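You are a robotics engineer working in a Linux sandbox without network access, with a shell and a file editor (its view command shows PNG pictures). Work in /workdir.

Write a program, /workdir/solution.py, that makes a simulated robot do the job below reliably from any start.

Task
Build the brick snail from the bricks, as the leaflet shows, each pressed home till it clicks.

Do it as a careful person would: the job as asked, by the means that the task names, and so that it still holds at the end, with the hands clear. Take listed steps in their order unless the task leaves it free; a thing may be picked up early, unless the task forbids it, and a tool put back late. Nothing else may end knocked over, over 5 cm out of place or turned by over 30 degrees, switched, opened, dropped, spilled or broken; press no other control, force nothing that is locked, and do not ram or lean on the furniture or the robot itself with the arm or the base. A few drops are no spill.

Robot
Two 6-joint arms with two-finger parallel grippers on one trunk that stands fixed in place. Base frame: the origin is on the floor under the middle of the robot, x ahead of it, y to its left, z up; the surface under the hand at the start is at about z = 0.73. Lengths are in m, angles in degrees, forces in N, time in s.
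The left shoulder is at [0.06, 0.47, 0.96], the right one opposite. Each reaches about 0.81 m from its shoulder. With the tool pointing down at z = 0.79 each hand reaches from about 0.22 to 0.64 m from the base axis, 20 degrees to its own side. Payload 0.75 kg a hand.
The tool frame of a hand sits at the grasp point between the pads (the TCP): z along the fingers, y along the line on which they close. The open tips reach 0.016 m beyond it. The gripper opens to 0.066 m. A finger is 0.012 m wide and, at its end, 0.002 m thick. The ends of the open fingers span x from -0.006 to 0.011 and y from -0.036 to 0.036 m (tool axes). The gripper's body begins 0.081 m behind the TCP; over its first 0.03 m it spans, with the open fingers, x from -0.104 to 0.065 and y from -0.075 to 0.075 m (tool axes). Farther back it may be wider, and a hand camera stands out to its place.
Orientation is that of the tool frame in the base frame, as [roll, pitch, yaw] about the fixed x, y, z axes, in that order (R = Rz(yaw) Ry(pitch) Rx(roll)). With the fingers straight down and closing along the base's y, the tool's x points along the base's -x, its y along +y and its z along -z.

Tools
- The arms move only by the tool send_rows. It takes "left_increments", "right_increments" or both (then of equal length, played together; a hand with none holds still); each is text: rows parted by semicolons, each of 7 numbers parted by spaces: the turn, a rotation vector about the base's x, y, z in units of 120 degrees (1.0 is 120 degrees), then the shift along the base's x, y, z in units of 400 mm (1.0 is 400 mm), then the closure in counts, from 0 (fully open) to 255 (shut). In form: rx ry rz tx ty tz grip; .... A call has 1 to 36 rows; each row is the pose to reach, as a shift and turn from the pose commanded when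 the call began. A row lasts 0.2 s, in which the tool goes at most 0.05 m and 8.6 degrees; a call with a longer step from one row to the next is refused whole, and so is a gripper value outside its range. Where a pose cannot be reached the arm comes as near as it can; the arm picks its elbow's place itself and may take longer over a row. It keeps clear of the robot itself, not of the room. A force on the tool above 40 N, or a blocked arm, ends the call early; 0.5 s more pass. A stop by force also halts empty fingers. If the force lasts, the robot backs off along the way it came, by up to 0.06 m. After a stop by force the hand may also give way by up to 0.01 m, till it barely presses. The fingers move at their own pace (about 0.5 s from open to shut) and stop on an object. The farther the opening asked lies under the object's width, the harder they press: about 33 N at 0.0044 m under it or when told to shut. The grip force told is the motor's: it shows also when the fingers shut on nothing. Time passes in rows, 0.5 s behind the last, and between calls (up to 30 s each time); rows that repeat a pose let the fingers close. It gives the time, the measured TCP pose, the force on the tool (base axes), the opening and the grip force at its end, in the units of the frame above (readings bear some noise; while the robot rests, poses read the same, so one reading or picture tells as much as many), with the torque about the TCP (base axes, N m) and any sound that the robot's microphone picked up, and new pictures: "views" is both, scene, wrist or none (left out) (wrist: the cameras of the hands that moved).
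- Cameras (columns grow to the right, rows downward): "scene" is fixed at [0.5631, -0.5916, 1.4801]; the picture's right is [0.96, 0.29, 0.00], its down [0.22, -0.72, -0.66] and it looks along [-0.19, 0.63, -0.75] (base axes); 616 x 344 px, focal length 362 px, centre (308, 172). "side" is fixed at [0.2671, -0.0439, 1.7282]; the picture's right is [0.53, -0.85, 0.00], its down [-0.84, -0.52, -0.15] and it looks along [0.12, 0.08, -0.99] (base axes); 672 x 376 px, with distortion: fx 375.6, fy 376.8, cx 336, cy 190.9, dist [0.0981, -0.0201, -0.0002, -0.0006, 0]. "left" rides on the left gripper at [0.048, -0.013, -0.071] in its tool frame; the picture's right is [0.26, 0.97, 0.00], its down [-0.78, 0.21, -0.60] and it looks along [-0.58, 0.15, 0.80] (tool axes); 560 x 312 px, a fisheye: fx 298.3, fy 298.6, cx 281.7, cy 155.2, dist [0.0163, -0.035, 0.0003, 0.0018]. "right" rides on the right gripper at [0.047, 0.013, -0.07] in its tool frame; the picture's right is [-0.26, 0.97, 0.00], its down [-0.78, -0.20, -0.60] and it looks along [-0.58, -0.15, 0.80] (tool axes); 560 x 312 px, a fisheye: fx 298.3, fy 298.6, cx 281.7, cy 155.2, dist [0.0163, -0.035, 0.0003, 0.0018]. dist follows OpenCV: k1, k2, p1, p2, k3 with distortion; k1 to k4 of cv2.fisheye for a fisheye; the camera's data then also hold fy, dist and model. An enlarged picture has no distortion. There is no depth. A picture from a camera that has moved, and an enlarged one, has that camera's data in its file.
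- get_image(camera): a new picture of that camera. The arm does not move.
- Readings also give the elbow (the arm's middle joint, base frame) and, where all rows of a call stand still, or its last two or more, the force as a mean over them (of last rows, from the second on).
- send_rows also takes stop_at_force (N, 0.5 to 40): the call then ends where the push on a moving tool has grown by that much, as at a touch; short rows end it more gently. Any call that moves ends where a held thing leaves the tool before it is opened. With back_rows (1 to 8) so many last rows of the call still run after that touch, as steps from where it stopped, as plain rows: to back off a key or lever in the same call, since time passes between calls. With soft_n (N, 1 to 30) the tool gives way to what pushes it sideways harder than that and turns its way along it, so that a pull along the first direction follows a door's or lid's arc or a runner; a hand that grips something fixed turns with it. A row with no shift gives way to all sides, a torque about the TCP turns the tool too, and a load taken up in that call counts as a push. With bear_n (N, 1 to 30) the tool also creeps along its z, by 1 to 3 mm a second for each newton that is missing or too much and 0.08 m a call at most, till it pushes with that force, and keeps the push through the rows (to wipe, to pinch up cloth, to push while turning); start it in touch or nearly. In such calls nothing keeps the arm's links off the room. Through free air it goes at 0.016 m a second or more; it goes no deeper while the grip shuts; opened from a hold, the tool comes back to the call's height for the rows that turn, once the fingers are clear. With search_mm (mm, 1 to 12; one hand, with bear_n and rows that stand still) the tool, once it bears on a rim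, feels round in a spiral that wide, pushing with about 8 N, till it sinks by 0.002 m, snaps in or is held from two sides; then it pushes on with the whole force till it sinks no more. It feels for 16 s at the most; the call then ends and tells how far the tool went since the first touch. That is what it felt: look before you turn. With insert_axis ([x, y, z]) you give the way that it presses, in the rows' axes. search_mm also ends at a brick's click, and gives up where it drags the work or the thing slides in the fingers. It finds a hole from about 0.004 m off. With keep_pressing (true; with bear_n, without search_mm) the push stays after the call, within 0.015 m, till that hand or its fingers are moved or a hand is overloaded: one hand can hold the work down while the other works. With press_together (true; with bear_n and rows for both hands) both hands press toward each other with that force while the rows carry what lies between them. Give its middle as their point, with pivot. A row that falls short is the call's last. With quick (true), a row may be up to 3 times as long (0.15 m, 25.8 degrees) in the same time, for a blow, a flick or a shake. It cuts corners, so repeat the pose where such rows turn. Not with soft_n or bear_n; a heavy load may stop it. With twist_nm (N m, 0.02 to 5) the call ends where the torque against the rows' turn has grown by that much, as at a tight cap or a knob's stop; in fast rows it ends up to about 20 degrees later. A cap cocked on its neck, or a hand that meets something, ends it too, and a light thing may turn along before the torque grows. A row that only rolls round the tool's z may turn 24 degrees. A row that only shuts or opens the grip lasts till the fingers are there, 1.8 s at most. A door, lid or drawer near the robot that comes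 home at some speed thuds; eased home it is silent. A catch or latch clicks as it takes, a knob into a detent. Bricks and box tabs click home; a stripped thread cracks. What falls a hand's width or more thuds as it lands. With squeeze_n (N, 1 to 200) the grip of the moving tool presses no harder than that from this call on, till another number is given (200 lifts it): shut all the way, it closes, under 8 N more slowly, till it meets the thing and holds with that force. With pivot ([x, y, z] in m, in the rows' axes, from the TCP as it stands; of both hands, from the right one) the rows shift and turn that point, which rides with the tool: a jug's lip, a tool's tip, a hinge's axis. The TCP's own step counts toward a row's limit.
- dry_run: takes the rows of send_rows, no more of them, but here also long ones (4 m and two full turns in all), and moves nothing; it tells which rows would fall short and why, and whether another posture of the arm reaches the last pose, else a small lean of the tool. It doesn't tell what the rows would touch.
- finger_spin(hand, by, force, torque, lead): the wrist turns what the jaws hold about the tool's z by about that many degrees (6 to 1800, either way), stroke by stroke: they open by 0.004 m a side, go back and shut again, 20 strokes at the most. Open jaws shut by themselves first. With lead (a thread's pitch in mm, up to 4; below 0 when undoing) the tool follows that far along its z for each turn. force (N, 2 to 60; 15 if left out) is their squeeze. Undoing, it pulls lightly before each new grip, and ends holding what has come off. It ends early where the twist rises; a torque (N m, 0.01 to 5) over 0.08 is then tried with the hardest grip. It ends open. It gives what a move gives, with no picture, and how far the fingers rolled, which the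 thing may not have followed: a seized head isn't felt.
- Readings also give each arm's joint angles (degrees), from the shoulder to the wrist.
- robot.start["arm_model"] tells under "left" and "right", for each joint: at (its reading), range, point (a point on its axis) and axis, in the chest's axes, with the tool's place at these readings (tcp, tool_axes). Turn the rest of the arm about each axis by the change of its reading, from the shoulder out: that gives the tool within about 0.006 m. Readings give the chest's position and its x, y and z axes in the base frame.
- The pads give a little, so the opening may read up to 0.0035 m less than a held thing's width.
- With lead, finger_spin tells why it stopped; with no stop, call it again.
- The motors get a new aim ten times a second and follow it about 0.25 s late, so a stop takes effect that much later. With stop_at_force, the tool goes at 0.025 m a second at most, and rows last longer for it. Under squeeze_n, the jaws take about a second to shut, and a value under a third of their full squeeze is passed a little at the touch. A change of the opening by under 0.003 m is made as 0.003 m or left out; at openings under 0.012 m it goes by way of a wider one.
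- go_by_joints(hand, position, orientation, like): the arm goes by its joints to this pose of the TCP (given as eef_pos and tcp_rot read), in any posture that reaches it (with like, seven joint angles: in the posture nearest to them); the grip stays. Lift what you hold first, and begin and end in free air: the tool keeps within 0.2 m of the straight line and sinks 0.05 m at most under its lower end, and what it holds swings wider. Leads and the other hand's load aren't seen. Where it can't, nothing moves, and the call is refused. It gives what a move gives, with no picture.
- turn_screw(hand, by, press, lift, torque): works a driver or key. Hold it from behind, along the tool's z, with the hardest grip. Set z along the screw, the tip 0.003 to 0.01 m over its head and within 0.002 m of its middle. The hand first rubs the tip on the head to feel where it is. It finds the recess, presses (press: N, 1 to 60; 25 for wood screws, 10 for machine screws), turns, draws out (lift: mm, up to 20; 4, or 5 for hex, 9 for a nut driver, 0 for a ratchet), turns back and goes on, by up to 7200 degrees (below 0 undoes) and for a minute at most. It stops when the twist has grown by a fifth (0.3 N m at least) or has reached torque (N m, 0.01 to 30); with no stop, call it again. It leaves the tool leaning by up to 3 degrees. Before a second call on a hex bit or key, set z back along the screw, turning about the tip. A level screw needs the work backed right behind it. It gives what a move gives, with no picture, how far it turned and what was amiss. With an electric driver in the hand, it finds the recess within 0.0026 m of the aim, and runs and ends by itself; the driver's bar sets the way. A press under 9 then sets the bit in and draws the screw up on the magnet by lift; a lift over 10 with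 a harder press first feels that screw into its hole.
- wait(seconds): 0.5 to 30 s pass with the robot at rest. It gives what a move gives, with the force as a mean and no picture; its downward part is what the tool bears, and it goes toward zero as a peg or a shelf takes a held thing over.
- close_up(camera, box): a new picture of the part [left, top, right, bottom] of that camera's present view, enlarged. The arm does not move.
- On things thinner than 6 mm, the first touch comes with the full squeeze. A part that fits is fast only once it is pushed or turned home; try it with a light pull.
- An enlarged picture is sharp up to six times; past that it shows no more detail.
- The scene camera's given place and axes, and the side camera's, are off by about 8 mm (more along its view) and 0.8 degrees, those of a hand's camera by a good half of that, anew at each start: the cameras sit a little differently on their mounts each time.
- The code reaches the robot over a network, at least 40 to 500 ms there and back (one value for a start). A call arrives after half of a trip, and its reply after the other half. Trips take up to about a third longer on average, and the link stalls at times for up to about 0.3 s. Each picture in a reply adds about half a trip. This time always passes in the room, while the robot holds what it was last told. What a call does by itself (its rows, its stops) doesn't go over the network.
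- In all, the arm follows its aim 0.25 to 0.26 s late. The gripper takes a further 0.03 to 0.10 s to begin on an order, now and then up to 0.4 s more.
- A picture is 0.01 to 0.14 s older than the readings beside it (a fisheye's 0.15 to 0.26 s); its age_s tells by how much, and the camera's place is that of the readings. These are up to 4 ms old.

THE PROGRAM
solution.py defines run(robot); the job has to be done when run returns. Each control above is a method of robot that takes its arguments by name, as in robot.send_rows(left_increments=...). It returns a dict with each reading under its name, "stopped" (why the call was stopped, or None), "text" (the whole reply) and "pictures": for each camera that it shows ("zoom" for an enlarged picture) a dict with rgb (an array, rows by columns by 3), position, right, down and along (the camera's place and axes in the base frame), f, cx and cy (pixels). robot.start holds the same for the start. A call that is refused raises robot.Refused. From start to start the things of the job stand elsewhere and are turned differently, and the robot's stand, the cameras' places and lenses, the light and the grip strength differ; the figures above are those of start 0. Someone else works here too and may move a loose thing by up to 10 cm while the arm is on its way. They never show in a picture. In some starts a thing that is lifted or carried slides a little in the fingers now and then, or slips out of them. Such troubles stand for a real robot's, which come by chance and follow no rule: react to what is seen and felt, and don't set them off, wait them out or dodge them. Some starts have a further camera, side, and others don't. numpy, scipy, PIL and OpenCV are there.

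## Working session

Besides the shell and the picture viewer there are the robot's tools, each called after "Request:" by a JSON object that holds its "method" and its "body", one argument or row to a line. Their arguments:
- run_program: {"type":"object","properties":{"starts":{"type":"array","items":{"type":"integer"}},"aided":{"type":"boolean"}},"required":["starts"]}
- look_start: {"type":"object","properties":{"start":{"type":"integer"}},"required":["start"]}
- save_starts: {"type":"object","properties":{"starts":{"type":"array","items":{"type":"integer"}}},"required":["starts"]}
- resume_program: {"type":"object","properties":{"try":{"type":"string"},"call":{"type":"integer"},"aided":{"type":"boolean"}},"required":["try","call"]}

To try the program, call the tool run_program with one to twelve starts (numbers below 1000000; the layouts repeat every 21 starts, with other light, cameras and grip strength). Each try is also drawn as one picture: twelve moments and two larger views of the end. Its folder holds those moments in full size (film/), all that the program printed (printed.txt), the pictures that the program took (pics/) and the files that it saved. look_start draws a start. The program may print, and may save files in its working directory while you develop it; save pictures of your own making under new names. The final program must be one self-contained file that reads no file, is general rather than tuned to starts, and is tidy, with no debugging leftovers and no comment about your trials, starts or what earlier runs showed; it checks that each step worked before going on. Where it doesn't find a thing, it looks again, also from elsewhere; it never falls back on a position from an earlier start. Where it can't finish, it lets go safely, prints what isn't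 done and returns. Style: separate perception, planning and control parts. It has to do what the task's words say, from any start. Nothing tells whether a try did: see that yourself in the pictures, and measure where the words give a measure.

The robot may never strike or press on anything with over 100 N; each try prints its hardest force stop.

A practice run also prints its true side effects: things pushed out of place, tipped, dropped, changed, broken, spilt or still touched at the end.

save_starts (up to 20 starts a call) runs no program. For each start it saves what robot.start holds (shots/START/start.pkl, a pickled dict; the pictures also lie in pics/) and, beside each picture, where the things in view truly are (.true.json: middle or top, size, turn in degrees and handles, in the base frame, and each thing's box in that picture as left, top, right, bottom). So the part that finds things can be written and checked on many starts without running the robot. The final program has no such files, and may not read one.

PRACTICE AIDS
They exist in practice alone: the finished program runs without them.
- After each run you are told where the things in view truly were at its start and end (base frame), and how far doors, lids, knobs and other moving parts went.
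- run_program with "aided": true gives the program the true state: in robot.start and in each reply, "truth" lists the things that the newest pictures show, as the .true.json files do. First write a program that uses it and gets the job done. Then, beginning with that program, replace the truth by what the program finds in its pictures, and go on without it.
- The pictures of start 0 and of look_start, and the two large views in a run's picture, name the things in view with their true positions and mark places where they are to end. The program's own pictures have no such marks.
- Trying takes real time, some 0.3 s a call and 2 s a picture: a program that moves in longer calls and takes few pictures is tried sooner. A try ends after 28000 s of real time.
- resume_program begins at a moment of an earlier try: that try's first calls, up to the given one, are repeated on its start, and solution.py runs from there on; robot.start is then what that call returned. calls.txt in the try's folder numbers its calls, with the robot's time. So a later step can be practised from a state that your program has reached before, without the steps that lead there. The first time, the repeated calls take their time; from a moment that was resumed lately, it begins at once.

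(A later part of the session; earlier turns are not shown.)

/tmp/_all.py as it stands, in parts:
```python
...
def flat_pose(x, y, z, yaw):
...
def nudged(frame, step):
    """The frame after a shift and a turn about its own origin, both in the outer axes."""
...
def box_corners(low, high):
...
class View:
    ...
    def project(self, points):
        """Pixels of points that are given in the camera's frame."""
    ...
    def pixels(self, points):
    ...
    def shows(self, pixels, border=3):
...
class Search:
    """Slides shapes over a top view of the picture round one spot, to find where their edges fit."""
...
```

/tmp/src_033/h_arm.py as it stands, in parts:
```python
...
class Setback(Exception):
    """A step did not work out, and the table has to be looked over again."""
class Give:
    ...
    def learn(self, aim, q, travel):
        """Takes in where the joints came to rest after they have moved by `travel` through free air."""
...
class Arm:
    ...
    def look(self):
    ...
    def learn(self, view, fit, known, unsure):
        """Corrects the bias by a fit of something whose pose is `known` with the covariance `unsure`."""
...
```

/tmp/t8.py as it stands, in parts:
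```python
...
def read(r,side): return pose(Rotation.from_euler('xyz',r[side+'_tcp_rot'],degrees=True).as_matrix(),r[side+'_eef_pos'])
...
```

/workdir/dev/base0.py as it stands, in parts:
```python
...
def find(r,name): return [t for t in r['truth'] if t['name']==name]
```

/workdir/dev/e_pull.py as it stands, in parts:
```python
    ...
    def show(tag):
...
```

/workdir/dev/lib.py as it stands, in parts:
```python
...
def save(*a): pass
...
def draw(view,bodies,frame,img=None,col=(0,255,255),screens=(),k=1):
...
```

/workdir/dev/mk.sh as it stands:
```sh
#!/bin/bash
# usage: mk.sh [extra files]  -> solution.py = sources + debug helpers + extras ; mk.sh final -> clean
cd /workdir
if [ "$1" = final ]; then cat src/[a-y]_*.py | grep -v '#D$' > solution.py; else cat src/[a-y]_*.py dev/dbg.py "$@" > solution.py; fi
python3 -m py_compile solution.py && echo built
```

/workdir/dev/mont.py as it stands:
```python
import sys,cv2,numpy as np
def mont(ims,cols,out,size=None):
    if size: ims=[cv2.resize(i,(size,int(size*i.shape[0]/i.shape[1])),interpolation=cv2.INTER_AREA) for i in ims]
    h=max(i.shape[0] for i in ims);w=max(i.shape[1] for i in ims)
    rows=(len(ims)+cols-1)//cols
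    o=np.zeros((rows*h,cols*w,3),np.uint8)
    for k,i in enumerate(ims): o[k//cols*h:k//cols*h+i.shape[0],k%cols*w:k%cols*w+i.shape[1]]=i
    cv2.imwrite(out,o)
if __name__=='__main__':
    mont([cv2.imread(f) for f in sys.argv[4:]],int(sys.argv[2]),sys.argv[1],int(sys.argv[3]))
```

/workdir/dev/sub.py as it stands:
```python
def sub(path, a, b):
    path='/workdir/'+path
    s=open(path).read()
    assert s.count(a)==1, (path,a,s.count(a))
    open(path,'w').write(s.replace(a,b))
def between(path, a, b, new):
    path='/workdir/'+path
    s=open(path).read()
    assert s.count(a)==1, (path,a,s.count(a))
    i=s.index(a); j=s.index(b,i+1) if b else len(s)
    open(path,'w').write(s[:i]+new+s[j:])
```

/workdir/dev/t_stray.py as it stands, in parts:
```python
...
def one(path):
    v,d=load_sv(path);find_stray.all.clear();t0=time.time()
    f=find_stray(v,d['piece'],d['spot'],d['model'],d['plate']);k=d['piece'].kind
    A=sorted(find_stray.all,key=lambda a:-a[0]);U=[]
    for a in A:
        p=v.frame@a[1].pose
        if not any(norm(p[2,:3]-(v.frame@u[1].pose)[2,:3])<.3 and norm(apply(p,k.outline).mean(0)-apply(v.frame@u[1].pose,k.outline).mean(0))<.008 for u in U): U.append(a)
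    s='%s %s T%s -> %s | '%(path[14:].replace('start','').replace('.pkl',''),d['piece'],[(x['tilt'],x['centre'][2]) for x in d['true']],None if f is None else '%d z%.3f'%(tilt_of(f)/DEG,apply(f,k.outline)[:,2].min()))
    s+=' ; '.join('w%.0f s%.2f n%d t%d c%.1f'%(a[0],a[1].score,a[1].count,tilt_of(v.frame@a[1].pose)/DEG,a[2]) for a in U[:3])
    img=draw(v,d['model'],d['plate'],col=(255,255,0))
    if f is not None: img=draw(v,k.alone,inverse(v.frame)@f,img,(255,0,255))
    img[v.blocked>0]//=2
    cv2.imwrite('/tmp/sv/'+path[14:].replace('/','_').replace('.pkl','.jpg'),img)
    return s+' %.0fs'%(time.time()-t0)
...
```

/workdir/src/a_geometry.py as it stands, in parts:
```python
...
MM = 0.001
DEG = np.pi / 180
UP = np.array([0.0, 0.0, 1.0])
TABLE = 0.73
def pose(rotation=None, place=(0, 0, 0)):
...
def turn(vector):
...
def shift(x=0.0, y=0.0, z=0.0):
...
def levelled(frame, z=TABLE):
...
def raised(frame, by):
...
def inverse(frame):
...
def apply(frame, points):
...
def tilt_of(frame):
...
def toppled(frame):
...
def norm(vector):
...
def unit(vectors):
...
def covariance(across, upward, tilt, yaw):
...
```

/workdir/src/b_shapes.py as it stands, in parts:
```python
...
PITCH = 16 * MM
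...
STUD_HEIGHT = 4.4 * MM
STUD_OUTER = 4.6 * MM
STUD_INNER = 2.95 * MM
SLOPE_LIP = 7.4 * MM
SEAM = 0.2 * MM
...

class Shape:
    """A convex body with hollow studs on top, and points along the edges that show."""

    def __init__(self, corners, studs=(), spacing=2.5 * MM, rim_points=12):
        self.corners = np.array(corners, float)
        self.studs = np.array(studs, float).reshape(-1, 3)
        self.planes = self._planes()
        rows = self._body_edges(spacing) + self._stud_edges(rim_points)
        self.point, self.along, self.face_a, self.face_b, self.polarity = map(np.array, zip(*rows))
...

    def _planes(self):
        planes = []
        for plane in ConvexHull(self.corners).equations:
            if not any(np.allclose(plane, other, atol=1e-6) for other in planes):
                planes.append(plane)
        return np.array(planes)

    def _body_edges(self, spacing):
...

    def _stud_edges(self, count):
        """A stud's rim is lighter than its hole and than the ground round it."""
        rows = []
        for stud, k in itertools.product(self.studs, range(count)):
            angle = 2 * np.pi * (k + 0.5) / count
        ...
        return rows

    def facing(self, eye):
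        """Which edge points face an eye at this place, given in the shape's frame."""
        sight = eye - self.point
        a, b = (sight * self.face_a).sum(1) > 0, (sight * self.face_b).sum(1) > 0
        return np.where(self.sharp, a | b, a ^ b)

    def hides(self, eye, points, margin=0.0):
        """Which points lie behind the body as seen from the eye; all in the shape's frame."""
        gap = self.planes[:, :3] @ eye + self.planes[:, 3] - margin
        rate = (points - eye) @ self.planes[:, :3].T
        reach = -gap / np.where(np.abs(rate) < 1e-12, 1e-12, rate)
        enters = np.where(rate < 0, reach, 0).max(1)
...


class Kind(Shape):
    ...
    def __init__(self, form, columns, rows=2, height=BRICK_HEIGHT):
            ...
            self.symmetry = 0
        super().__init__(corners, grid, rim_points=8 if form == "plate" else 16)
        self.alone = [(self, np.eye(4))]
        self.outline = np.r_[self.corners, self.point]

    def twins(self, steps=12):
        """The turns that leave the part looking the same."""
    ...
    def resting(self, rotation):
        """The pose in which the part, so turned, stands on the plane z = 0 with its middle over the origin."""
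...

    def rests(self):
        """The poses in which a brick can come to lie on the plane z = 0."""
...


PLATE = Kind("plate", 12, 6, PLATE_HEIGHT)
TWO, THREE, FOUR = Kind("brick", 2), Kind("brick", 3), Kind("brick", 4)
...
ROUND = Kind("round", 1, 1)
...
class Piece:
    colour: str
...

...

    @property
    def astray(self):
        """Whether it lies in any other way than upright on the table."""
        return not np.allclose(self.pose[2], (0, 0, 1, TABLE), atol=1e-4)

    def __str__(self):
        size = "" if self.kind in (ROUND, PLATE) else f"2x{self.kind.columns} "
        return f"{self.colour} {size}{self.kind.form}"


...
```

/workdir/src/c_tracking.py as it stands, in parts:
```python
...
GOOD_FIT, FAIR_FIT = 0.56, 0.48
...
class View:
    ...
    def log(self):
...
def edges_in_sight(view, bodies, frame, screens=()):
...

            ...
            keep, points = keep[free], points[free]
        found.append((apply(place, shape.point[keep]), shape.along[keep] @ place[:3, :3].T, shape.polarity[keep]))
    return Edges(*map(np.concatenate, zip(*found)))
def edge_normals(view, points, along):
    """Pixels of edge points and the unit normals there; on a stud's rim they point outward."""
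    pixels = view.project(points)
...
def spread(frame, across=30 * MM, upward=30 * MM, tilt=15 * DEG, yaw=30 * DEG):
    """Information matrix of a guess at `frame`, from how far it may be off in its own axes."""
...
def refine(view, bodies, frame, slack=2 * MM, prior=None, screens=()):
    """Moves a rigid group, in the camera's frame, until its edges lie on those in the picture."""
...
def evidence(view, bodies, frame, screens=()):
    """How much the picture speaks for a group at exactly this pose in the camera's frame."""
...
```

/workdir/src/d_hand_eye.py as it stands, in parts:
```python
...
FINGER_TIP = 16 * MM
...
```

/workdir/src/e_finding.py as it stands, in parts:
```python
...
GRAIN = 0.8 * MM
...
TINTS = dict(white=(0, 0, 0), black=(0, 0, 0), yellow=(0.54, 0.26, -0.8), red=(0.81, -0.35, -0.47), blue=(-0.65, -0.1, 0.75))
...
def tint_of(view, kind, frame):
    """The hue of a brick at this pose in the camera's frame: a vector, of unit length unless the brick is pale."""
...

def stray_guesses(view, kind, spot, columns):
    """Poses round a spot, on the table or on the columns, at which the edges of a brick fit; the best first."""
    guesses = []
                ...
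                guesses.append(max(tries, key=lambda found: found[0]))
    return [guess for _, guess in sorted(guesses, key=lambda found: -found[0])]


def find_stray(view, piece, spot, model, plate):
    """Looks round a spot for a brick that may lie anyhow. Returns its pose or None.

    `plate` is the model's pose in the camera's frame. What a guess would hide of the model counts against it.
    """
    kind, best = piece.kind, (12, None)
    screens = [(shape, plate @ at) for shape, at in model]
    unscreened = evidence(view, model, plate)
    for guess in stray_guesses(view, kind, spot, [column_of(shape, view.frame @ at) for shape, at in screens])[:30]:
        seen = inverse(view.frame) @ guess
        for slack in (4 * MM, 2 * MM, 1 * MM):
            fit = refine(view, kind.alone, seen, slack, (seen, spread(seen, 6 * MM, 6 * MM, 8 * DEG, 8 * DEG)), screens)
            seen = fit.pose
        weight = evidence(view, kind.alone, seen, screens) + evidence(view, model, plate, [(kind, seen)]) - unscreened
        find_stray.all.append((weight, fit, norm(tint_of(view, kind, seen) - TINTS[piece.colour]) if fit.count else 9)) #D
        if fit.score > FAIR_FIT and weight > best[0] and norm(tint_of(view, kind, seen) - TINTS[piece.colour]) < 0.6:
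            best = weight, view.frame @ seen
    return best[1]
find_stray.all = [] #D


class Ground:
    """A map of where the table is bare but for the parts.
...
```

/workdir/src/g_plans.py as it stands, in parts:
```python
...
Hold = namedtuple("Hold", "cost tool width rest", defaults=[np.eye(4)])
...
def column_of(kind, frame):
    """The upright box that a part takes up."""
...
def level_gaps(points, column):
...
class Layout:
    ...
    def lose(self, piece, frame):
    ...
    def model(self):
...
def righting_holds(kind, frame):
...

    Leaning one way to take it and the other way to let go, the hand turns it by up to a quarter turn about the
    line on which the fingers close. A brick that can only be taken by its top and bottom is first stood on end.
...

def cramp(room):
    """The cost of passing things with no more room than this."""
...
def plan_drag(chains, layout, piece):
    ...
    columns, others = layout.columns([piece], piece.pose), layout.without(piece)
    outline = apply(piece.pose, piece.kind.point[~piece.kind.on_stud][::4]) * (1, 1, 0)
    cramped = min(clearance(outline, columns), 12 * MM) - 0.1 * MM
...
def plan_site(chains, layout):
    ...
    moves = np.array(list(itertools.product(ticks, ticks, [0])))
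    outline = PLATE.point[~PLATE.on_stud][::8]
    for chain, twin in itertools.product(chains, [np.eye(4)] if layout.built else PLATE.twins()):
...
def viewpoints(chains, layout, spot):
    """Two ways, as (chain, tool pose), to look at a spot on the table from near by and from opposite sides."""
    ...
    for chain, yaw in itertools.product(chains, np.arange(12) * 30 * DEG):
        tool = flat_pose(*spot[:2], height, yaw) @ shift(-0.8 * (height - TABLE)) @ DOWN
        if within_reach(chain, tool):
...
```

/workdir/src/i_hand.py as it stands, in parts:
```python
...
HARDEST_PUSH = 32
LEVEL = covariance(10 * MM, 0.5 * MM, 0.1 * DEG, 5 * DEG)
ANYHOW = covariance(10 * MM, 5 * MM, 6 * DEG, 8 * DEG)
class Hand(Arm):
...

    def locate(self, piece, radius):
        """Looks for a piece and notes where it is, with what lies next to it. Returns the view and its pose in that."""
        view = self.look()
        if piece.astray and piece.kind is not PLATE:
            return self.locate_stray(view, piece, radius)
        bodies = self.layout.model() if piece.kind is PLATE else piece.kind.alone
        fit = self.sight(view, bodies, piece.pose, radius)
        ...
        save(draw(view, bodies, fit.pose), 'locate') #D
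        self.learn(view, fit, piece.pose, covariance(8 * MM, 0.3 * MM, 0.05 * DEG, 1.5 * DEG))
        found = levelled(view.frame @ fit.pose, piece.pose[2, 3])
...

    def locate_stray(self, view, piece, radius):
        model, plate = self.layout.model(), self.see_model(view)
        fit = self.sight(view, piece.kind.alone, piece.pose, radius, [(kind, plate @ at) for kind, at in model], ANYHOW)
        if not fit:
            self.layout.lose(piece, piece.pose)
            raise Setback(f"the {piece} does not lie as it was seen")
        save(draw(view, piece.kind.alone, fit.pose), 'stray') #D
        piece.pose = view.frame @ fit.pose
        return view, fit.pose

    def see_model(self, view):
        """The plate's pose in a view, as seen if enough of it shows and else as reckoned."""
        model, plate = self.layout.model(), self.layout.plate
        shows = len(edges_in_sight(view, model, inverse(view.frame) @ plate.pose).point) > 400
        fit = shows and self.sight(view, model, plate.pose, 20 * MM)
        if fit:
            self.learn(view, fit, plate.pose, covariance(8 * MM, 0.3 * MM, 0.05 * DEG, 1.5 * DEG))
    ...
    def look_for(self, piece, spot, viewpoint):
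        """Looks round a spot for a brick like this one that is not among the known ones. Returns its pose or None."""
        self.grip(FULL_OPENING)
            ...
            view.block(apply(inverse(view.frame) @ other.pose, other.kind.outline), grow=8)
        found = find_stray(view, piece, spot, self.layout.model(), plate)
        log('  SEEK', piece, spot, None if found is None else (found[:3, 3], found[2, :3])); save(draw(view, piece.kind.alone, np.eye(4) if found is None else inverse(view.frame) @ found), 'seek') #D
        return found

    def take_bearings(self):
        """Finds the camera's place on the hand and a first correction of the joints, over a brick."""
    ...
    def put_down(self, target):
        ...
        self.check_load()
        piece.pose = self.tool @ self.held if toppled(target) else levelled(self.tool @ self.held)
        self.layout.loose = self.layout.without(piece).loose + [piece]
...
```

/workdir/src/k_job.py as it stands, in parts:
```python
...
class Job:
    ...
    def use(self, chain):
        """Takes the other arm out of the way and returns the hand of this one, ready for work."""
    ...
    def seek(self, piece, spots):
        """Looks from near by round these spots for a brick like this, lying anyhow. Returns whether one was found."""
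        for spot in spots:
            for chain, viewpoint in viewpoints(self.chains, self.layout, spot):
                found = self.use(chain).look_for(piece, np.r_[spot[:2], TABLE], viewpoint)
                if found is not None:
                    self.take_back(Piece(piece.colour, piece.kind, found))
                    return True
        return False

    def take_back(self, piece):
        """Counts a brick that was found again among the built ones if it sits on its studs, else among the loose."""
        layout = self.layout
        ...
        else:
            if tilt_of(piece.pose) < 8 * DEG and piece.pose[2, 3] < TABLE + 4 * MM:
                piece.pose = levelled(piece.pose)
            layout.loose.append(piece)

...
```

View /workdir/runs/037_start13/v020_lost.jpg

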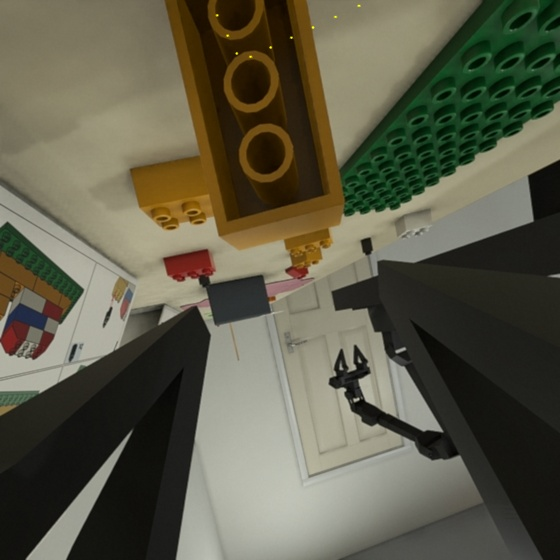

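```bash
cd /workdir && cp -r src /tmp/src_037 && cat > /tmp/ed2.py <<'EOF'
exec(open('/workdir/dev/sub.py').read())
A,B,Cc,D,E,G,H,I,K=('src/'+n for n in('a_geometry.py','b_shapes.py','c_tracking.py','d_hand_eye.py','e_finding.py','g_plans.py','h_arm.py','i_hand.py','k_job.py'))
sub(B,'''STUD_OUTER = 4.6 * MM
STUD_INNER = 2.95 * MM
''','''STUD_INNER, STUD_OUTER = 2.95 * MM, 4.6 * MM
TUBE_INNER, TUBE_OUTER = 4.9 * MM, 6.7 * MM
WALL = 3.1 * MM
''')
between(B,'class Shape:','    def _planes','''def rim(points, outward, facing, polarity):
    """Edge points of a flat rim. If that faces up, it is lighter outside (polarity 1) or inside (-1) of the edge."""
    return [(point, np.cross(facing, way), facing, facing, polarity) for point, way in zip(points, outward)]


def ring(centre, radius, facing, polarity, count=16):
    angles = 2 * np.pi * (np.arange(count) + 0.5) / count
    outward = np.c_[np.cos(angles), np.sin(angles), np.zeros(count)]
    return rim(centre + radius * outward, outward, facing, polarity)


class Shape:
    """A convex body with rims on its faces, and points along the edges that show."""

    def __init__(self, corners, rims, spacing=2.5 * MM):
        self.corners = np.array(corners, float)
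        self.planes = self._planes()
        rows = self._body_edges(spacing) + rims
        self.point, self.along, self.face_a, self.face_b, self.polarity = map(np.array, zip(*rows))
        self.on_rim = self.polarity != 0
        # Creases too blunt to show count only where they form the outline.
        self.sharp = self.on_rim | ((self.face_a * self.face_b).sum(1) < 0.8)

''')
between(B,'    def _stud_edges','    def hides','''    def facing(self, eye):
        """Which edge points face an eye at this place, given in the shape's frame. Rims seen edge-on do not."""
        sight = unit(eye - self.point)
        a, b = ((sight * face).sum(1) > 0.3 * self.on_rim for face in (self.face_a, self.face_b))
        return np.where(self.sharp, a | b, a ^ b)

    def depth(self, points):
        """How far inside the body these points lie, given in its frame."""
        return -(points @ self.planes[:, :3].T + self.planes[:, 3]).max(1)

''')
sub(B,'''        super().__init__(corners, grid, rim_points=8 if form == "plate" else 16)
        self.alone = [(self, np.eye(4))]
        self.outline = np.r_[self.corners, self.point]
''','''        self.studs = np.array(grid)
        super().__init__(corners, self._stud_rims() + self._underside())
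        self.alone = [(self, np.eye(4))]
        self.outline = np.r_[self.corners, self.point]

    def _stud_rims(self):
        count = 8 if self.form == "plate" else 16
        return [row for stud in self.studs for row in ring(stud, STUD_INNER, UP, 1, count) + ring(stud, STUD_OUTER, UP, -1, count)]

    def _underside(self):
        if self.form == "plate":
            return []
        if self.form == "round":
            return ring(np.zeros(3), STUD_OUTER, -UP, 1)
        rows, inner = [], np.r_[self.half - WALL, 0]
        for outward in np.array([(1, 0, 0), (-1, 0, 0), (0, 1, 0), (0, -1, 0)]):
            end = np.cross(UP, outward) * inner
            count = round(norm(end) / (1.25 * MM))
            rows += rim(outward * inner + np.linspace(-0.9 * end, 0.9 * end, count), [outward] * count, -UP, 1)
        for x in (np.arange(1, self.columns) - self.columns / 2) * PITCH:
            rows += ring((x, 0, 0), TUBE_INNER, -UP, 1) + ring((x, 0, 0), TUBE_OUTER, -UP, -1)
        return rows
''')
sub(B,'''    def rests(self):''','''    def settled(self, frame):
        """The pose in which the part comes to rest when it is dropped on the table from this one."""
        face = min(self.planes[:, :3] @ frame[:3, :3].T, key=lambda normal: normal[2])
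        axis, points = np.cross(UP, face), apply(frame, self.outline)
        rest = self.resting(turn(unit(axis) * np.arctan2(norm(axis), -face[2])) @ frame[:3, :3])
        return shift(*(points.min(0) + points.max(0))[:2] / 2, TABLE) @ rest

    def rests(self):''')
sub(B,'''    def __str__(self):
        size''','''    @property
    def on_the_table(self):
        return np.allclose(self.pose, self.kind.settled(self.pose), atol=1e-5)

    def __str__(self):
        size''')
sub(G,'piece.kind.point[~piece.kind.on_stud]','piece.kind.point[~piece.kind.on_rim]')
sub(G,'PLATE.point[~PLATE.on_stud]','PLATE.point[~PLATE.on_rim]')
sub(Cc,'''        found.append((apply(place, shape.point[keep]), shape.along[keep] @ place[:3, :3].T, shape.polarity[keep]))''','''        lit = shape.face_a[keep] @ (view.frame @ seen)[2, :3] > 0.7
        found.append((apply(place, shape.point[keep]), shape.along[keep] @ place[:3, :3].T, shape.polarity[keep] * lit))''')
sub(Cc,"on a stud's rim they point outward","on a rim they point outward")
between(E,'def find_stray(view','find_stray.all = []','''def find_stray(view, piece, spot, model, plate):
    """Looks round a spot for a brick that may lie anyhow: (the weight of the evidence, its pose or None).

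    `plate` is the model's pose in the camera's frame. What a guess would hide of the model counts against it.
    """
    kind, best = piece.kind, (12, None)
    screens = [(shape, plate @ at) for shape, at in model]
    unscreened = evidence(view, model, plate)
    for guess in stray_guesses(view, kind, spot, [column_of(shape, view.frame @ at) for shape, at in screens])[:30]:
        seen = inverse(view.frame) @ guess
        for slack in (4 * MM, 2 * MM, 1 * MM):
            fit = refine(view, kind.alone, seen, slack, (seen, spread(seen, 6 * MM, 6 * MM, 8 * DEG, 8 * DEG)), screens)
            seen = fit.pose
        if fit.score < FAIR_FIT or norm(tint_of(view, kind, seen) - TINTS[piece.colour]) > 0.6:
            continue
        if max(shape.depth(apply(inverse(at) @ seen, kind.outline)).max() for shape, at in screens) > 4 * MM:
            continue
        weight = evidence(view, kind.alone, seen, screens) + min(evidence(view, model, plate, [(kind, seen)]) - unscreened, 0)
        find_stray.all.append((weight, fit, norm(tint_of(view, kind, seen) - TINTS[piece.colour]))) #D
        best = max(best, (weight, view.frame @ seen), key=lambda found: found[0])
    return best
''')
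between(G,'''    Leaning one way to take it''','def cramp','''    Leaning one way to take it and the other way to let go, the hand turns it by up to a quarter turn about the line
    on which the fingers close; the last of the way it may tip by itself. A brick that can only be taken by its top
    and bottom is first stood on end. The last choice is to move it without turning it up.
    """
    up = frame[2, :3]
    x, y, z = np.eye(3)
    sides = [twin[:3, 1] for twin in kind.twins(24)] if kind is ROUND else [y, -y] + [x, -x] * (kind in (TWO, THREE))
    axes = [(axis, z) for axis in sides if abs(axis @ up) < (0.15 if kind is ROUND else 0.6)]
    axes += [(axis, up if axes else x) for axis in (z, -z) if abs(axis @ up) < 0.6]
    for axis, wanted in axes:
        now, extent = unit(up - (up @ axis) * axis), kind.outline @ axis
        core = np.r_[kind.studs.mean(0)[:2], kind.height / 2]
        core += ((extent.min() + extent.max()) / 2 - core @ axis) * axis
        angle = np.arctan2(axis @ np.cross(now, wanted), now @ wanted) / DEG
        turns = [np.clip(way, -90, 90) for way in (angle, angle - np.copysign(360, angle)) if 20 < abs(way) < 200]
        ways = [(3 * abs(share - 0.5) + 2.5 * (1 - part), share * part * way, part * way)
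                for way in turns for part in (1, 0.72) for share in (0.25, 0.33, 0.42, 0.5, 0.58, 0.67, 0.75)]
        ways += [(2.6 + abs(lean) / 40, lean, 0) for lean in (0, -15, 15, -30, 30)]
        for (cost, lean, way), short in itertools.product(ways, (0, 3 * MM, 6 * MM)):
            back, then = turn(lean * DEG * axis) @ now, turn(way * DEG * axis) @ now
            tool = pose(np.array([np.cross(back, axis), axis, -back]).T, core + (FINGER_TIP - 3 * MM + short) * back)
            yield Hold(cost + 100 * short, tool, np.ptp(extent), kind.resting(np.array([axis, np.cross(then, axis), then])))


''')
sub(G,'shift(-0.8 * (height - TABLE))','shift(-0.2 * (height - TABLE))')
between(I,'    def locate(self','        bodies = self','''    def locate(self, piece, radius):
        """Looks for a piece and notes where it is, with what lies next to it. Returns the view and its pose in that."""
        view = self.look()
        if piece.astray and piece.kind is not PLATE:
            return self.locate_stray(view, piece, radius)
''')
between(I,'    def locate_stray','    def see_model','''    def locate_stray(self, view, piece, radius):
        kind, flat = piece.kind, piece.on_the_table
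        plate = inverse(view.frame) @ self.layout.plate.pose if flat else self.see_model(view)
        screens = [(shape, plate @ at) for shape, at in self.layout.model()]
        fit = self.sight(view, kind.alone, piece.pose, radius, screens, LEVEL if flat else ANYHOW)
        if not fit:
            self.layout.lose(piece, piece.pose)
            raise Setback(f"the {piece} does not lie as it was seen")
        save(draw(view, kind.alone, fit.pose), 'stray') #D
        if flat:
            self.learn(view, fit, piece.pose, UNMOVED)
        found = view.frame @ fit.pose
        piece.pose = kind.settled(found) if flat else raised(found, max(TABLE - apply(found, kind.outline)[:, 2].min(), 0))
        return view, fit.pose

''')
s=open(I).read().replace('covariance(8 * MM, 0.3 * MM, 0.05 * DEG, 1.5 * DEG)','UNMOVED').replace('LEVEL = covariance','UNMOVED = covariance(8 * MM, 0.3 * MM, 0.05 * DEG, 1.5 * DEG)\nLEVEL = covariance');open(I,'w').write(s)
sub(I,'''        """Looks round a spot for a brick like this one that is not among the known ones. Returns its pose or None."""''','''        """Looks round a spot for a brick like this one that is not among the known ones; see find_stray."""''')
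between(I,'        found = find_stray(','    def take_bearings','''        found = find_stray(view, piece, spot, self.layout.model(), plate)
        f = found[1]; log('  SEEK', piece, spot, '%.0f' % found[0], None if f is None else (f[:3, 3], f[2, :3])); save(draw(view, piece.kind.alone, np.eye(4) if f is None else inverse(view.frame) @ f), 'seek') #D
        return found

''')
sub(I,'self.tool @ self.held if toppled(target) else levelled(self.tool @ self.held)','piece.kind.settled(self.tool @ self.held)')
between(K,'        for spot in spots:','    def take_back','''        for spot in spots:
            finds = [self.use(chain).look_for(piece, np.r_[spot[:2], TABLE], viewpoint)
                     for chain, viewpoint in viewpoints(self.chains, self.layout, spot)]
            _, found = max(finds, key=lambda find: find[0], default=(0, None))
            if found is not None:
                self.take_back(Piece(piece.colour, piece.kind, found))
                return True
        return False

''')
sub(K,'''            if tilt_of(piece.pose) < 8 * DEG and piece.pose[2, 3] < TABLE + 4 * MM:
                piece.pose = levelled(piece.pose)
''','''            if level_gaps(apply(piece.pose, piece.kind.outline), column_of(PLATE, layout.plate.pose)).min() > 2 * MM:
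                piece.pose = piece.kind.settled(piece.pose)
''')
EOF
python3 /tmp/ed2.py && sed -i 's/f=find_stray(v,d/_,f=find_stray(v,d/' dev/t_stray.py && grep -n "on_stud" src/*.py dev/lib.py dev/simplan.py; python3 dev/t_stray.py '037*/sv_*' | sed 's/ brick//'
```

```text
037_12/sv_017 yellow 2x4 T[(0, 0.742)] -> 0 z0.726 | w132 s0.82 n297 t0 c0.1 ; w39 s0.51 n291 t0 c0.1 ; w30 s0.49 n232 t178 c0.1 4s
037_12/sv_033 yellow 2x2 slope T[(0, 0.742)] -> 0 z0.728 | w47 s0.65 n163 t0 c0.0 4s
037_12/sv_036 yellow 2x2 slope T[(0, 0.742)] -> None | w6 s0.90 n64 t1 c0.0 ; w-92 s0.58 n64 t139 c0.1 ; w-93 s0.62 n98 t76 c0.0 5s
037_12/sv_064 red 2x3 T[(0, 0.742)] -> 1 z0.729 | w102 s0.72 n291 t1 c0.1 3s
037_12/sv_096 white 2x2 T[(0, 0.742)] -> 0 z0.728 | w84 s0.73 n230 t0 c0.3 ; w24 s0.50 n174 t178 c0.3 ; w17 s0.53 n102 t107 c0.2 2s
037_12/sv_116 white 2x2 T[(0, 0.742)] -> 1 z0.727 | w49 s0.57 n230 t1 c0.3 2s
037_12/sv_126 red 2x2 slope T[(0, 0.742)] -> 0 z0.728 | w54 s0.70 n163 t0 c0.1 ; w13 s0.49 n98 t137 c0.1 3s
037_12/sv_144 black round T[(0, 0.742), (0, 0.752)] -> 4 z0.739 | w17 s0.57 n78 t4 c0.6 ; w-49 s0.55 n36 t87 c0.2 2s
037_12/sv_201 black round T[(180, 0.742)] -> 178 z0.728 | w28 s0.83 n62 t178 c0.4 ; w16 s0.56 n77 t13 c0.5 ; w9 s0.51 n62 t101 c0.4 2s
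037_12/sv_204 black round T[(0, 0.742)] -> None |  1s
037_12/sv_205 black round T[(0, 0.742)] -> None |  1s
037_13/sv_005 yellow 2x4 T[(12, 0.748)] -> 89 z0.726 | w15 s0.49 n115 t89 c0.1 ; w15 s0.50 n138 t89 c0.1 4s
037_13/sv_009 yellow 2x4 T[(84, 0.763), (0, 0.742)] -> 179 z0.731 | w139 s0.87 n279 t179 c0.0 ; w55 s0.56 n279 t88 c0.0 ; w39 s0.52 n261 t179 c0.0 4s
037_13/sv_017 yellow 2x4 T[(90, 0.762), (0, 0.742)] -> 90 z0.731 | w22 s0.52 n138 t90 c0.0 4s
037_13/sv_021 yellow 2x4 T[(90, 0.762), (0, 0.742)] -> 91 z0.734 | w38 s0.76 n96 t91 c0.0 4s
037_13/sv_022 yellow 2x4 T[(90, 0.762), (0, 0.742)] -> 90 z0.731 | w43 s0.82 n97 t90 c0.0 ; w18 s0.51 n112 t88 c0.0 4s
037_13/sv_024 yellow 2x4 T[(90, 0.762), (0, 0.742)] -> 90 z0.730 | w56 s0.74 n100 t90 c0.0 ; w36 s0.64 n138 t90 c0.0 4s
037_13/sv_026 yellow 2x4 T[(90, 0.762), (0, 0.742)] -> 89 z0.730 | w52 s0.74 n138 t89 c0.0 ; w17 s0.48 n138 t91 c0.0 4s
037_13/sv_041 yellow 2x4 T[(0, 0.752)] -> 0 z0.742 | w169 s0.81 n379 t0 c0.1 ; w84 s0.58 n394 t0 c0.0 ; w-143 s0.55 n133 t69 c0.0 4s
037_13/sv_063 white 2x3 T[(0, 0.771)] -> 0 z0.762 | w118 s0.74 n312 t0 c0.1 ; w4 s0.50 n52 t79 c0.3 5s
037_13/sv_079 blue 2x4 T[(0, 0.791)] -> 0 z0.777 | w119 s0.67 n381 t0 c0.1 5s
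037_13/sv_115 yellow 2x3 T[(0, 0.742)] -> 0 z0.729 | w108 s0.74 n291 t0 c0.0 ; w44 s0.53 n291 t79 c0.0 ; w36 s0.50 n291 t99 c0.0 4s
037_13/sv_125 black round T[(90, 0.738)] -> None | w-10 s0.50 n46 t89 c0.5 2s
037_13/sv_126 black round T[(90, 0.738)] -> None | w-5 s0.60 n20 t89 c0.4 ; w-38 s0.60 n46 t88 c0.5 2s
037_13/sv_158 black round T[(90, 0.738)] -> 89 z0.727 | w22 s0.74 n62 t89 c0.2 ; w9 s0.58 n45 t89 c0.2 1s
037_13/sv_170 black round T[(90, 0.738)] -> 86 z0.725 | w22 s0.64 n78 t86 c0.2 ; w-13 s0.54 n48 t2 c0.2 ; w-14 s0.49 n46 t89 c0.3 1s
037_13/sv_178 black round T[(90, 0.738)] -> 90 z0.724 | w17 s0.75 n46 t90 c0.2 1s
037_8/sv_015 yellow 2x4 T[(0, 0.752)] -> 0 z0.740 | w187 s0.84 n394 t0 c0.1 ; w84 s0.58 n394 t0 c0.1 ; w23 s0.89 n142 t0 c0.1 5s
037_8/sv_023 yellow 2x2 slope T[(0, 0.742)] -> 0 z0.731 | w53 s0.70 n158 t0 c0.1 3s
037_8/sv_034 red 2x3 T[(0, 0.742)] -> 0 z0.731 | w113 s0.73 n312 t0 c0.0 ; w29 s0.49 n238 t179 c0.0 3s
037_8/sv_046 white 2x3 T[(163, 0.745)] -> None |  3s
037_8/sv_064 white 2x3 T[(90, 0.746)] -> 90 z0.729 | w37 s0.80 n88 t90 c0.1 ; w27 s0.59 n120 t91 c0.1 3s
037_8/sv_077 yellow 2x2 T[(90, 0.746)] -> 90 z0.729 | w70 s0.75 n174 t90 c0.0 2s
037_8/sv_090 blue 2x4 T[(177, 0.743)] -> 177 z0.730 | w111 s0.86 n226 t177 c0.0 ; w44 s0.63 n197 t174 c0.0 ; w27 s0.64 n100 t104 c0.0 8s
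037_8/sv_117 white 2x2 T[(0, 0.742)] -> 1 z0.727 | w72 s0.68 n230 t1 c0.0 2s
037_8/sv_126 red 2x2 slope T[(0, 0.742)] -> 0 z0.730 | w61 s0.75 n163 t0 c0.1 ; w14 s0.50 n98 t138 c0.0 3s
037_8/sv_137 yellow 2x3 T[(0, 0.742)] -> 1 z0.721 | w105 s0.70 n312 t1 c0.0 ; w40 s0.49 n291 t78 c0.0 ; w38 s0.53 n238 t178 c0.0 4s
037_8/sv_156 black round T[(90, 0.738)] -> 90 z0.726 | w32 s0.77 n78 t90 c0.1 ; w9 s0.54 n61 t163 c0.2 ; w8 s0.49 n78 t20 c0.2 1s
```

```bash
cd /workdir && python3 - <<'EOF'
exec(open('/workdir/dev/sub.py').read())
E='src/e_finding.py'
sub(E,'''    return [guess for _, guess in sorted(guesses, key=lambda found: -found[0])]
''','''    guesses = [guess for _, guess in sorted(guesses, key=lambda found: -found[0])[:30]]
    tilts = 14 * DEG * np.array([(1, 0, 0), (-1, 0, 0), (0, 1, 0), (0, -1, 0)])
    core = shift(z=kind.height / 2)
    return guesses + [nudged(guess @ core, np.r_[0, 0, 0, tilt]) @ inverse(core) for guess in guesses[:10] for tilt in tilts]
''')
sub(E,'for shape, at in screens])[:30]:','for shape, at in screens]):')
sub(E,'"""Poses round a spot, on the table or on the columns, at which the edges of a brick fit; the best first."""','"""Poses round a spot, on the table or on the columns, at which the edges of a brick fit best; level and leaning."""')
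EOF
python3 dev/t_stray.py '037*13/sv_005*' '037*13/sv_017*' '037*8/sv_046*' '037*12/sv_036*' '037*12/sv_144*'| sed 's/ brick//'; cd /tmp/sv;  python3 /workdir/dev/mont.py /tmp/m.jpg 3 560 037_start13_sv_005.jpg 037_start13_sv_017.jpg 037_start8_sv_046.jpg
```

```text
037_13/sv_005 yellow 2x4 T[(12, 0.748)] -> 89 z0.726 | w15 s0.49 n115 t89 c0.1 ; w15 s0.50 n138 t89 c0.1 4s
037_13/sv_017 yellow 2x4 T[(90, 0.762), (0, 0.742)] -> 90 z0.731 | w22 s0.52 n138 t90 c0.0 4s
037_8/sv_046 white 2x3 T[(163, 0.745)] -> None |  4s
037_12/sv_036 yellow 2x2 slope T[(0, 0.742)] -> 5 z0.734 | w14 s0.89 n64 t5 c0.0 ; w-92 s0.58 n64 t139 c0.1 ; w-93 s0.62 n98 t76 c0.0 5s
037_12/sv_144 black round T[(0, 0.742), (0, 0.752)] -> 4 z0.739 | w17 s0.57 n78 t4 c0.6 ; w-44 s0.54 n34 t85 c0.2 ; w-45 s0.51 n36 t85 c0.2 2s
```

View /tmp/m.jpg

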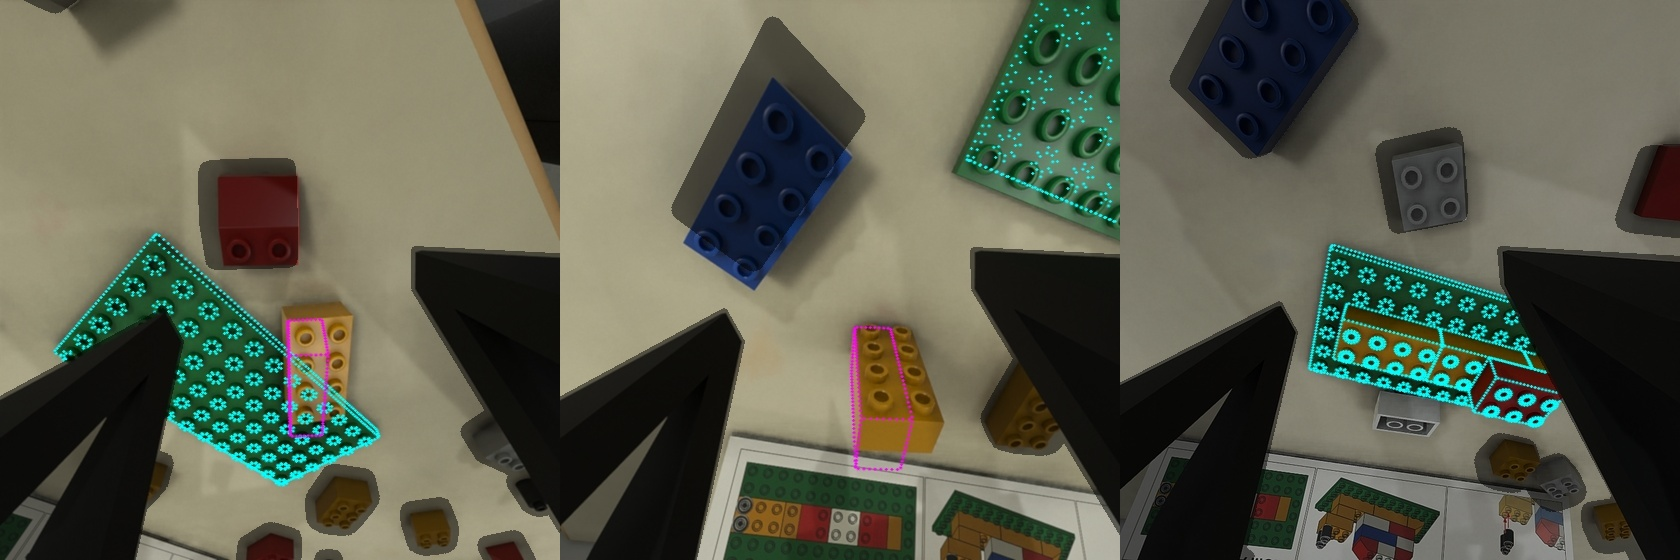

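```bash
cd /workdir && python3 - <<'EOF'
exec(open('/workdir/dev/sub.py').read())
E='src/e_finding.py'
between(E,'def stray_guesses(','find_stray.all = []','''def has_colour(view, piece, frame):
    """Whether the picture has the piece's colour where the piece would be at this pose in the camera's frame."""
    middle = view.project(apply(frame, piece.kind.core))
    return view.shows(middle) and norm(tint_of(view, piece.kind, frame) - TINTS[piece.colour]) < 0.6


def stray_guesses(view, piece, spot, columns):
    """Poses round a spot, on the table or on the columns, at which the edges of a brick fit best; level and leaning."""
    kind, searches, guesses = piece.kind, [], []
    for step in itertools.product(np.arange(-2, 3) * 32 * MM, repeat=2):
        corners = spot + (*step, 0) + box_corners((-12 * MM, -12 * MM, 0), (12 * MM, 12 * MM, 0))
        for level in set(np.max([np.where(level_gaps(corners, c) < 0, c.top, TABLE) for c in columns], axis=0).round(3)):
            foot = np.r_[spot[:2] + step, level]
            if view.shows(view.pixels(foot + 15 * MM * UP)):
                searches.append((foot, Search(view, foot + 15 * MM * UP, 17 * MM, norm(kind.half) + 30 * MM, GRAIN)))
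    for rest in kind.rests():
        yaws = np.arange(0, 2 * np.pi if abs(rest[2, 2]) < 0.9 else kind.symmetry or DEG, min(3 * MM / kind.half[0], 12 * DEG))
        tries = [search.best(kind.alone, flat_pose(*foot, yaw) @ rest, most=120) for foot, search in searches for yaw in yaws]
        ranked = (guess for _, guess in sorted(tries, key=lambda found: -found[0]))
        guesses += itertools.islice((guess for guess in ranked if has_colour(view, piece, inverse(view.frame) @ guess)), 8)
    tilts = 14 * DEG * np.array([(0, 0, 0), (1, 0, 0), (-1, 0, 0), (0, 1, 0), (0, -1, 0)])
    return [nudged(guess @ shift(*kind.core), np.r_[0, 0, 0, tilt]) @ shift(*-kind.core) for guess in guesses for tilt in tilts]


def find_stray(view, piece, spot, model, plate):
    """Looks round a spot for a brick that may lie anyhow: (the weight of the evidence, its pose or None).

    `plate` is the model's pose in the camera's frame. What a guess would hide of the model counts against it.
    """
    kind, best = piece.kind, (12, None)
    screens = [(shape, plate @ at) for shape, at in model]
    inside = kind.core + 0.6 * (kind.outline - kind.core)
    unscreened = evidence(view, model, plate)
    for guess in stray_guesses(view, piece, spot, [column_of(shape, view.frame @ at) for shape, at in screens]):
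        seen = inverse(view.frame) @ guess
        for slack in (4 * MM, 2 * MM, 1 * MM):
            fit = refine(view, kind.alone, seen, slack, (seen, spread(seen, 6 * MM, 6 * MM, 8 * DEG, 8 * DEG)), screens)
            seen = fit.pose
        free = all(shape.depth(apply(inverse(at) @ seen, inside)).max() < 0 for shape, at in screens)
        if free and fit.score > FAIR_FIT and has_colour(view, piece, seen):
            weight = evidence(view, kind.alone, seen, screens) + min(evidence(view, model, plate, [(kind, seen)]) - unscreened, 0)
            find_stray.all.append((weight, fit, norm(tint_of(view, kind, seen) - TINTS[piece.colour]))) #D
            best = max(best, (weight, view.frame @ seen), key=lambda found: found[0])
    return best
''')
sub('src/b_shapes.py',"        self.studs = np.array(grid)\n","        self.studs, self.core = np.array(grid), UP * height / 2\n")
EOF
python3 dev/t_stray.py '037*/sv_*' | sed 's/ brick//'
```

```text
037_12/sv_017 yellow 2x4 T[(0, 0.742)] -> 0 z0.726 | w132 s0.82 n297 t0 c0.1 ; w44 s0.51 n329 t0 c0.1 ; w39 s0.51 n291 t0 c0.1 6s
037_12/sv_033 yellow 2x2 slope T[(0, 0.742)] -> 0 z0.728 | w47 s0.65 n163 t0 c0.0 6s
037_12/sv_036 yellow 2x2 slope T[(0, 0.742)] -> None | w-89 s0.53 n110 t95 c0.0 ; w-90 s0.68 n77 t86 c0.0 ; w-92 s0.58 n64 t139 c0.1 7s
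037_12/sv_064 red 2x3 T[(0, 0.742)] -> 1 z0.729 | w102 s0.72 n291 t1 c0.1 6s
037_12/sv_096 white 2x2 T[(0, 0.742)] -> 0 z0.728 | w84 s0.73 n230 t0 c0.3 ; w27 s0.64 n102 t89 c0.2 ; w24 s0.50 n174 t178 c0.3 4s
037_12/sv_116 white 2x2 T[(0, 0.742)] -> 1 z0.727 | w49 s0.57 n230 t1 c0.3 4s
037_12/sv_126 red 2x2 slope T[(0, 0.742)] -> 0 z0.728 | w54 s0.70 n163 t0 c0.1 ; w13 s0.55 n72 t125 c0.1 ; w13 s0.49 n98 t137 c0.1 6s
037_12/sv_144 black round T[(0, 0.742), (0, 0.752)] -> 5 z0.739 | w17 s0.58 n77 t5 c0.6 ; w17 s0.60 n63 t4 c0.5 ; w10 s0.51 n61 t174 c0.6 3s
037_12/sv_201 black round T[(180, 0.742)] -> 178 z0.728 | w30 s0.85 n62 t178 c0.5 ; w16 s0.56 n77 t13 c0.5 ; w15 s0.54 n78 t81 c0.4 4s
037_12/sv_204 black round T[(0, 0.742)] -> None |  2s
037_12/sv_205 black round T[(0, 0.742)] -> None |  2s
037_13/sv_005 yellow 2x4 T[(12, 0.748)] -> 12 z0.730 | w114 s0.66 n394 t12 c0.1 ; w21 s0.54 n122 t84 c0.1 ; w15 s0.50 n138 t89 c0.1 7s
037_13/sv_009 yellow 2x4 T[(84, 0.763), (0, 0.742)] -> 179 z0.731 | w139 s0.87 n279 t179 c0.0 ; w56 s0.55 n279 t88 c0.0 ; w39 s0.52 n261 t179 c0.0 7s
037_13/sv_017 yellow 2x4 T[(90, 0.762), (0, 0.742)] -> 89 z0.730 | w141 s0.72 n394 t89 c0.0 ; w22 s0.52 n138 t90 c0.0 ; w20 s0.50 n138 t89 c0.0 7s
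037_13/sv_021 yellow 2x4 T[(90, 0.762), (0, 0.742)] -> None |  6s
037_13/sv_022 yellow 2x4 T[(90, 0.762), (0, 0.742)] -> 90 z0.731 | w43 s0.82 n97 t90 c0.0 ; w20 s0.54 n128 t90 c0.0 ; w18 s0.50 n135 t88 c0.0 6s
037_13/sv_024 yellow 2x4 T[(90, 0.762), (0, 0.742)] -> 89 z0.730 | w57 s0.78 n100 t89 c0.0 ; w37 s0.64 n138 t89 c0.0 ; w37 s0.64 n138 t89 c0.0 7s
037_13/sv_026 yellow 2x4 T[(90, 0.762), (0, 0.742)] -> 90 z0.730 | w52 s0.74 n138 t90 c0.0 ; w23 s0.51 n138 t90 c0.0 ; w19 s0.51 n138 t89 c0.0 6s
037_13/sv_041 yellow 2x4 T[(0, 0.752)] -> 0 z0.742 | w169 s0.81 n379 t0 c0.1 ; w85 s0.59 n374 t0 c0.1 ; w84 s0.58 n394 t0 c0.0 8s
037_13/sv_063 white 2x3 T[(0, 0.771)] -> 0 z0.762 | w118 s0.74 n312 t0 c0.1 8s
037_13/sv_079 blue 2x4 T[(0, 0.791)] -> 0 z0.777 | w119 s0.67 n381 t0 c0.1 ; w17 s0.54 n88 t154 c0.1 8s
037_13/sv_115 yellow 2x3 T[(0, 0.742)] -> 0 z0.729 | w108 s0.74 n291 t0 c0.0 ; w46 s0.53 n291 t78 c0.0 ; w40 s0.52 n291 t99 c0.0 7s
037_13/sv_125 black round T[(90, 0.738)] -> None | w-10 s0.50 n45 t89 c0.5 3s
037_13/sv_126 black round T[(90, 0.738)] -> None | w-31 s0.67 n46 t85 c0.5 ; w-37 s0.58 n46 t77 c0.5 ; w-37 s0.68 n45 t94 c0.5 3s
037_13/sv_158 black round T[(90, 0.738)] -> 89 z0.727 | w23 s0.73 n61 t89 c0.2 ; w22 s0.73 n62 t89 c0.2 ; w4 s0.54 n34 t122 c0.2 3s
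037_13/sv_170 black round T[(90, 0.738)] -> 88 z0.725 | w22 s0.65 n78 t88 c0.2 ; w21 s0.64 n77 t87 c0.2 3s
037_13/sv_178 black round T[(90, 0.738)] -> 90 z0.724 | w18 s0.77 n46 t90 c0.2 ; w17 s0.75 n46 t89 c0.2 ; w10 s0.58 n45 t105 c0.2 3s
037_8/sv_015 yellow 2x4 T[(0, 0.752)] -> 0 z0.740 | w187 s0.84 n394 t0 c0.1 ; w93 s0.63 n364 t0 c0.1 ; w84 s0.58 n394 t0 c0.1 7s
037_8/sv_023 yellow 2x2 slope T[(0, 0.742)] -> 0 z0.731 | w53 s0.70 n158 t0 c0.1 ; w22 s0.60 n94 t102 c0.1 ; w18 s0.49 n72 t102 c0.1 5s
037_8/sv_034 red 2x3 T[(0, 0.742)] -> 0 z0.731 | w113 s0.73 n312 t0 c0.0 ; w33 s0.49 n291 t0 c0.0 ; w29 s0.49 n238 t179 c0.0 6s
037_8/sv_046 white 2x3 T[(163, 0.745)] -> 160 z0.729 | w88 s0.73 n238 t160 c0.0 7s
037_8/sv_064 white 2x3 T[(90, 0.746)] -> 89 z0.729 | w37 s0.80 n88 t89 c0.1 ; w28 s0.59 n120 t88 c0.1 ; w27 s0.59 n120 t91 c0.1 6s
037_8/sv_077 yellow 2x2 T[(90, 0.746)] -> 90 z0.729 | w70 s0.75 n174 t90 c0.0 3s
037_8/sv_090 blue 2x4 T[(177, 0.743)] -> 177 z0.730 | w111 s0.86 n226 t177 c0.0 ; w44 s0.63 n197 t174 c0.0 ; w34 s0.73 n83 t103 c0.0 10s
037_8/sv_117 white 2x2 T[(0, 0.742)] -> 1 z0.727 | w72 s0.68 n230 t1 c0.0 3s
037_8/sv_126 red 2x2 slope T[(0, 0.742)] -> 0 z0.730 | w61 s0.75 n163 t0 c0.1 ; w22 s0.60 n94 t104 c0.0 ; w22 s0.59 n97 t143 c0.1 5s
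037_8/sv_137 yellow 2x3 T[(0, 0.742)] -> 1 z0.721 | w105 s0.70 n312 t1 c0.0 ; w42 s0.49 n291 t78 c0.0 ; w38 s0.53 n238 t178 c0.0 6s
037_8/sv_156 black round T[(90, 0.738)] -> 90 z0.726 | w33 s0.79 n78 t90 c0.1 ; w32 s0.78 n78 t90 c0.1 ; w14 s0.59 n62 t69 c0.2 3s
```

```bash
cd /workdir && dev/mk.sh && cp -r src /tmp/src_038
```

```text
built
```

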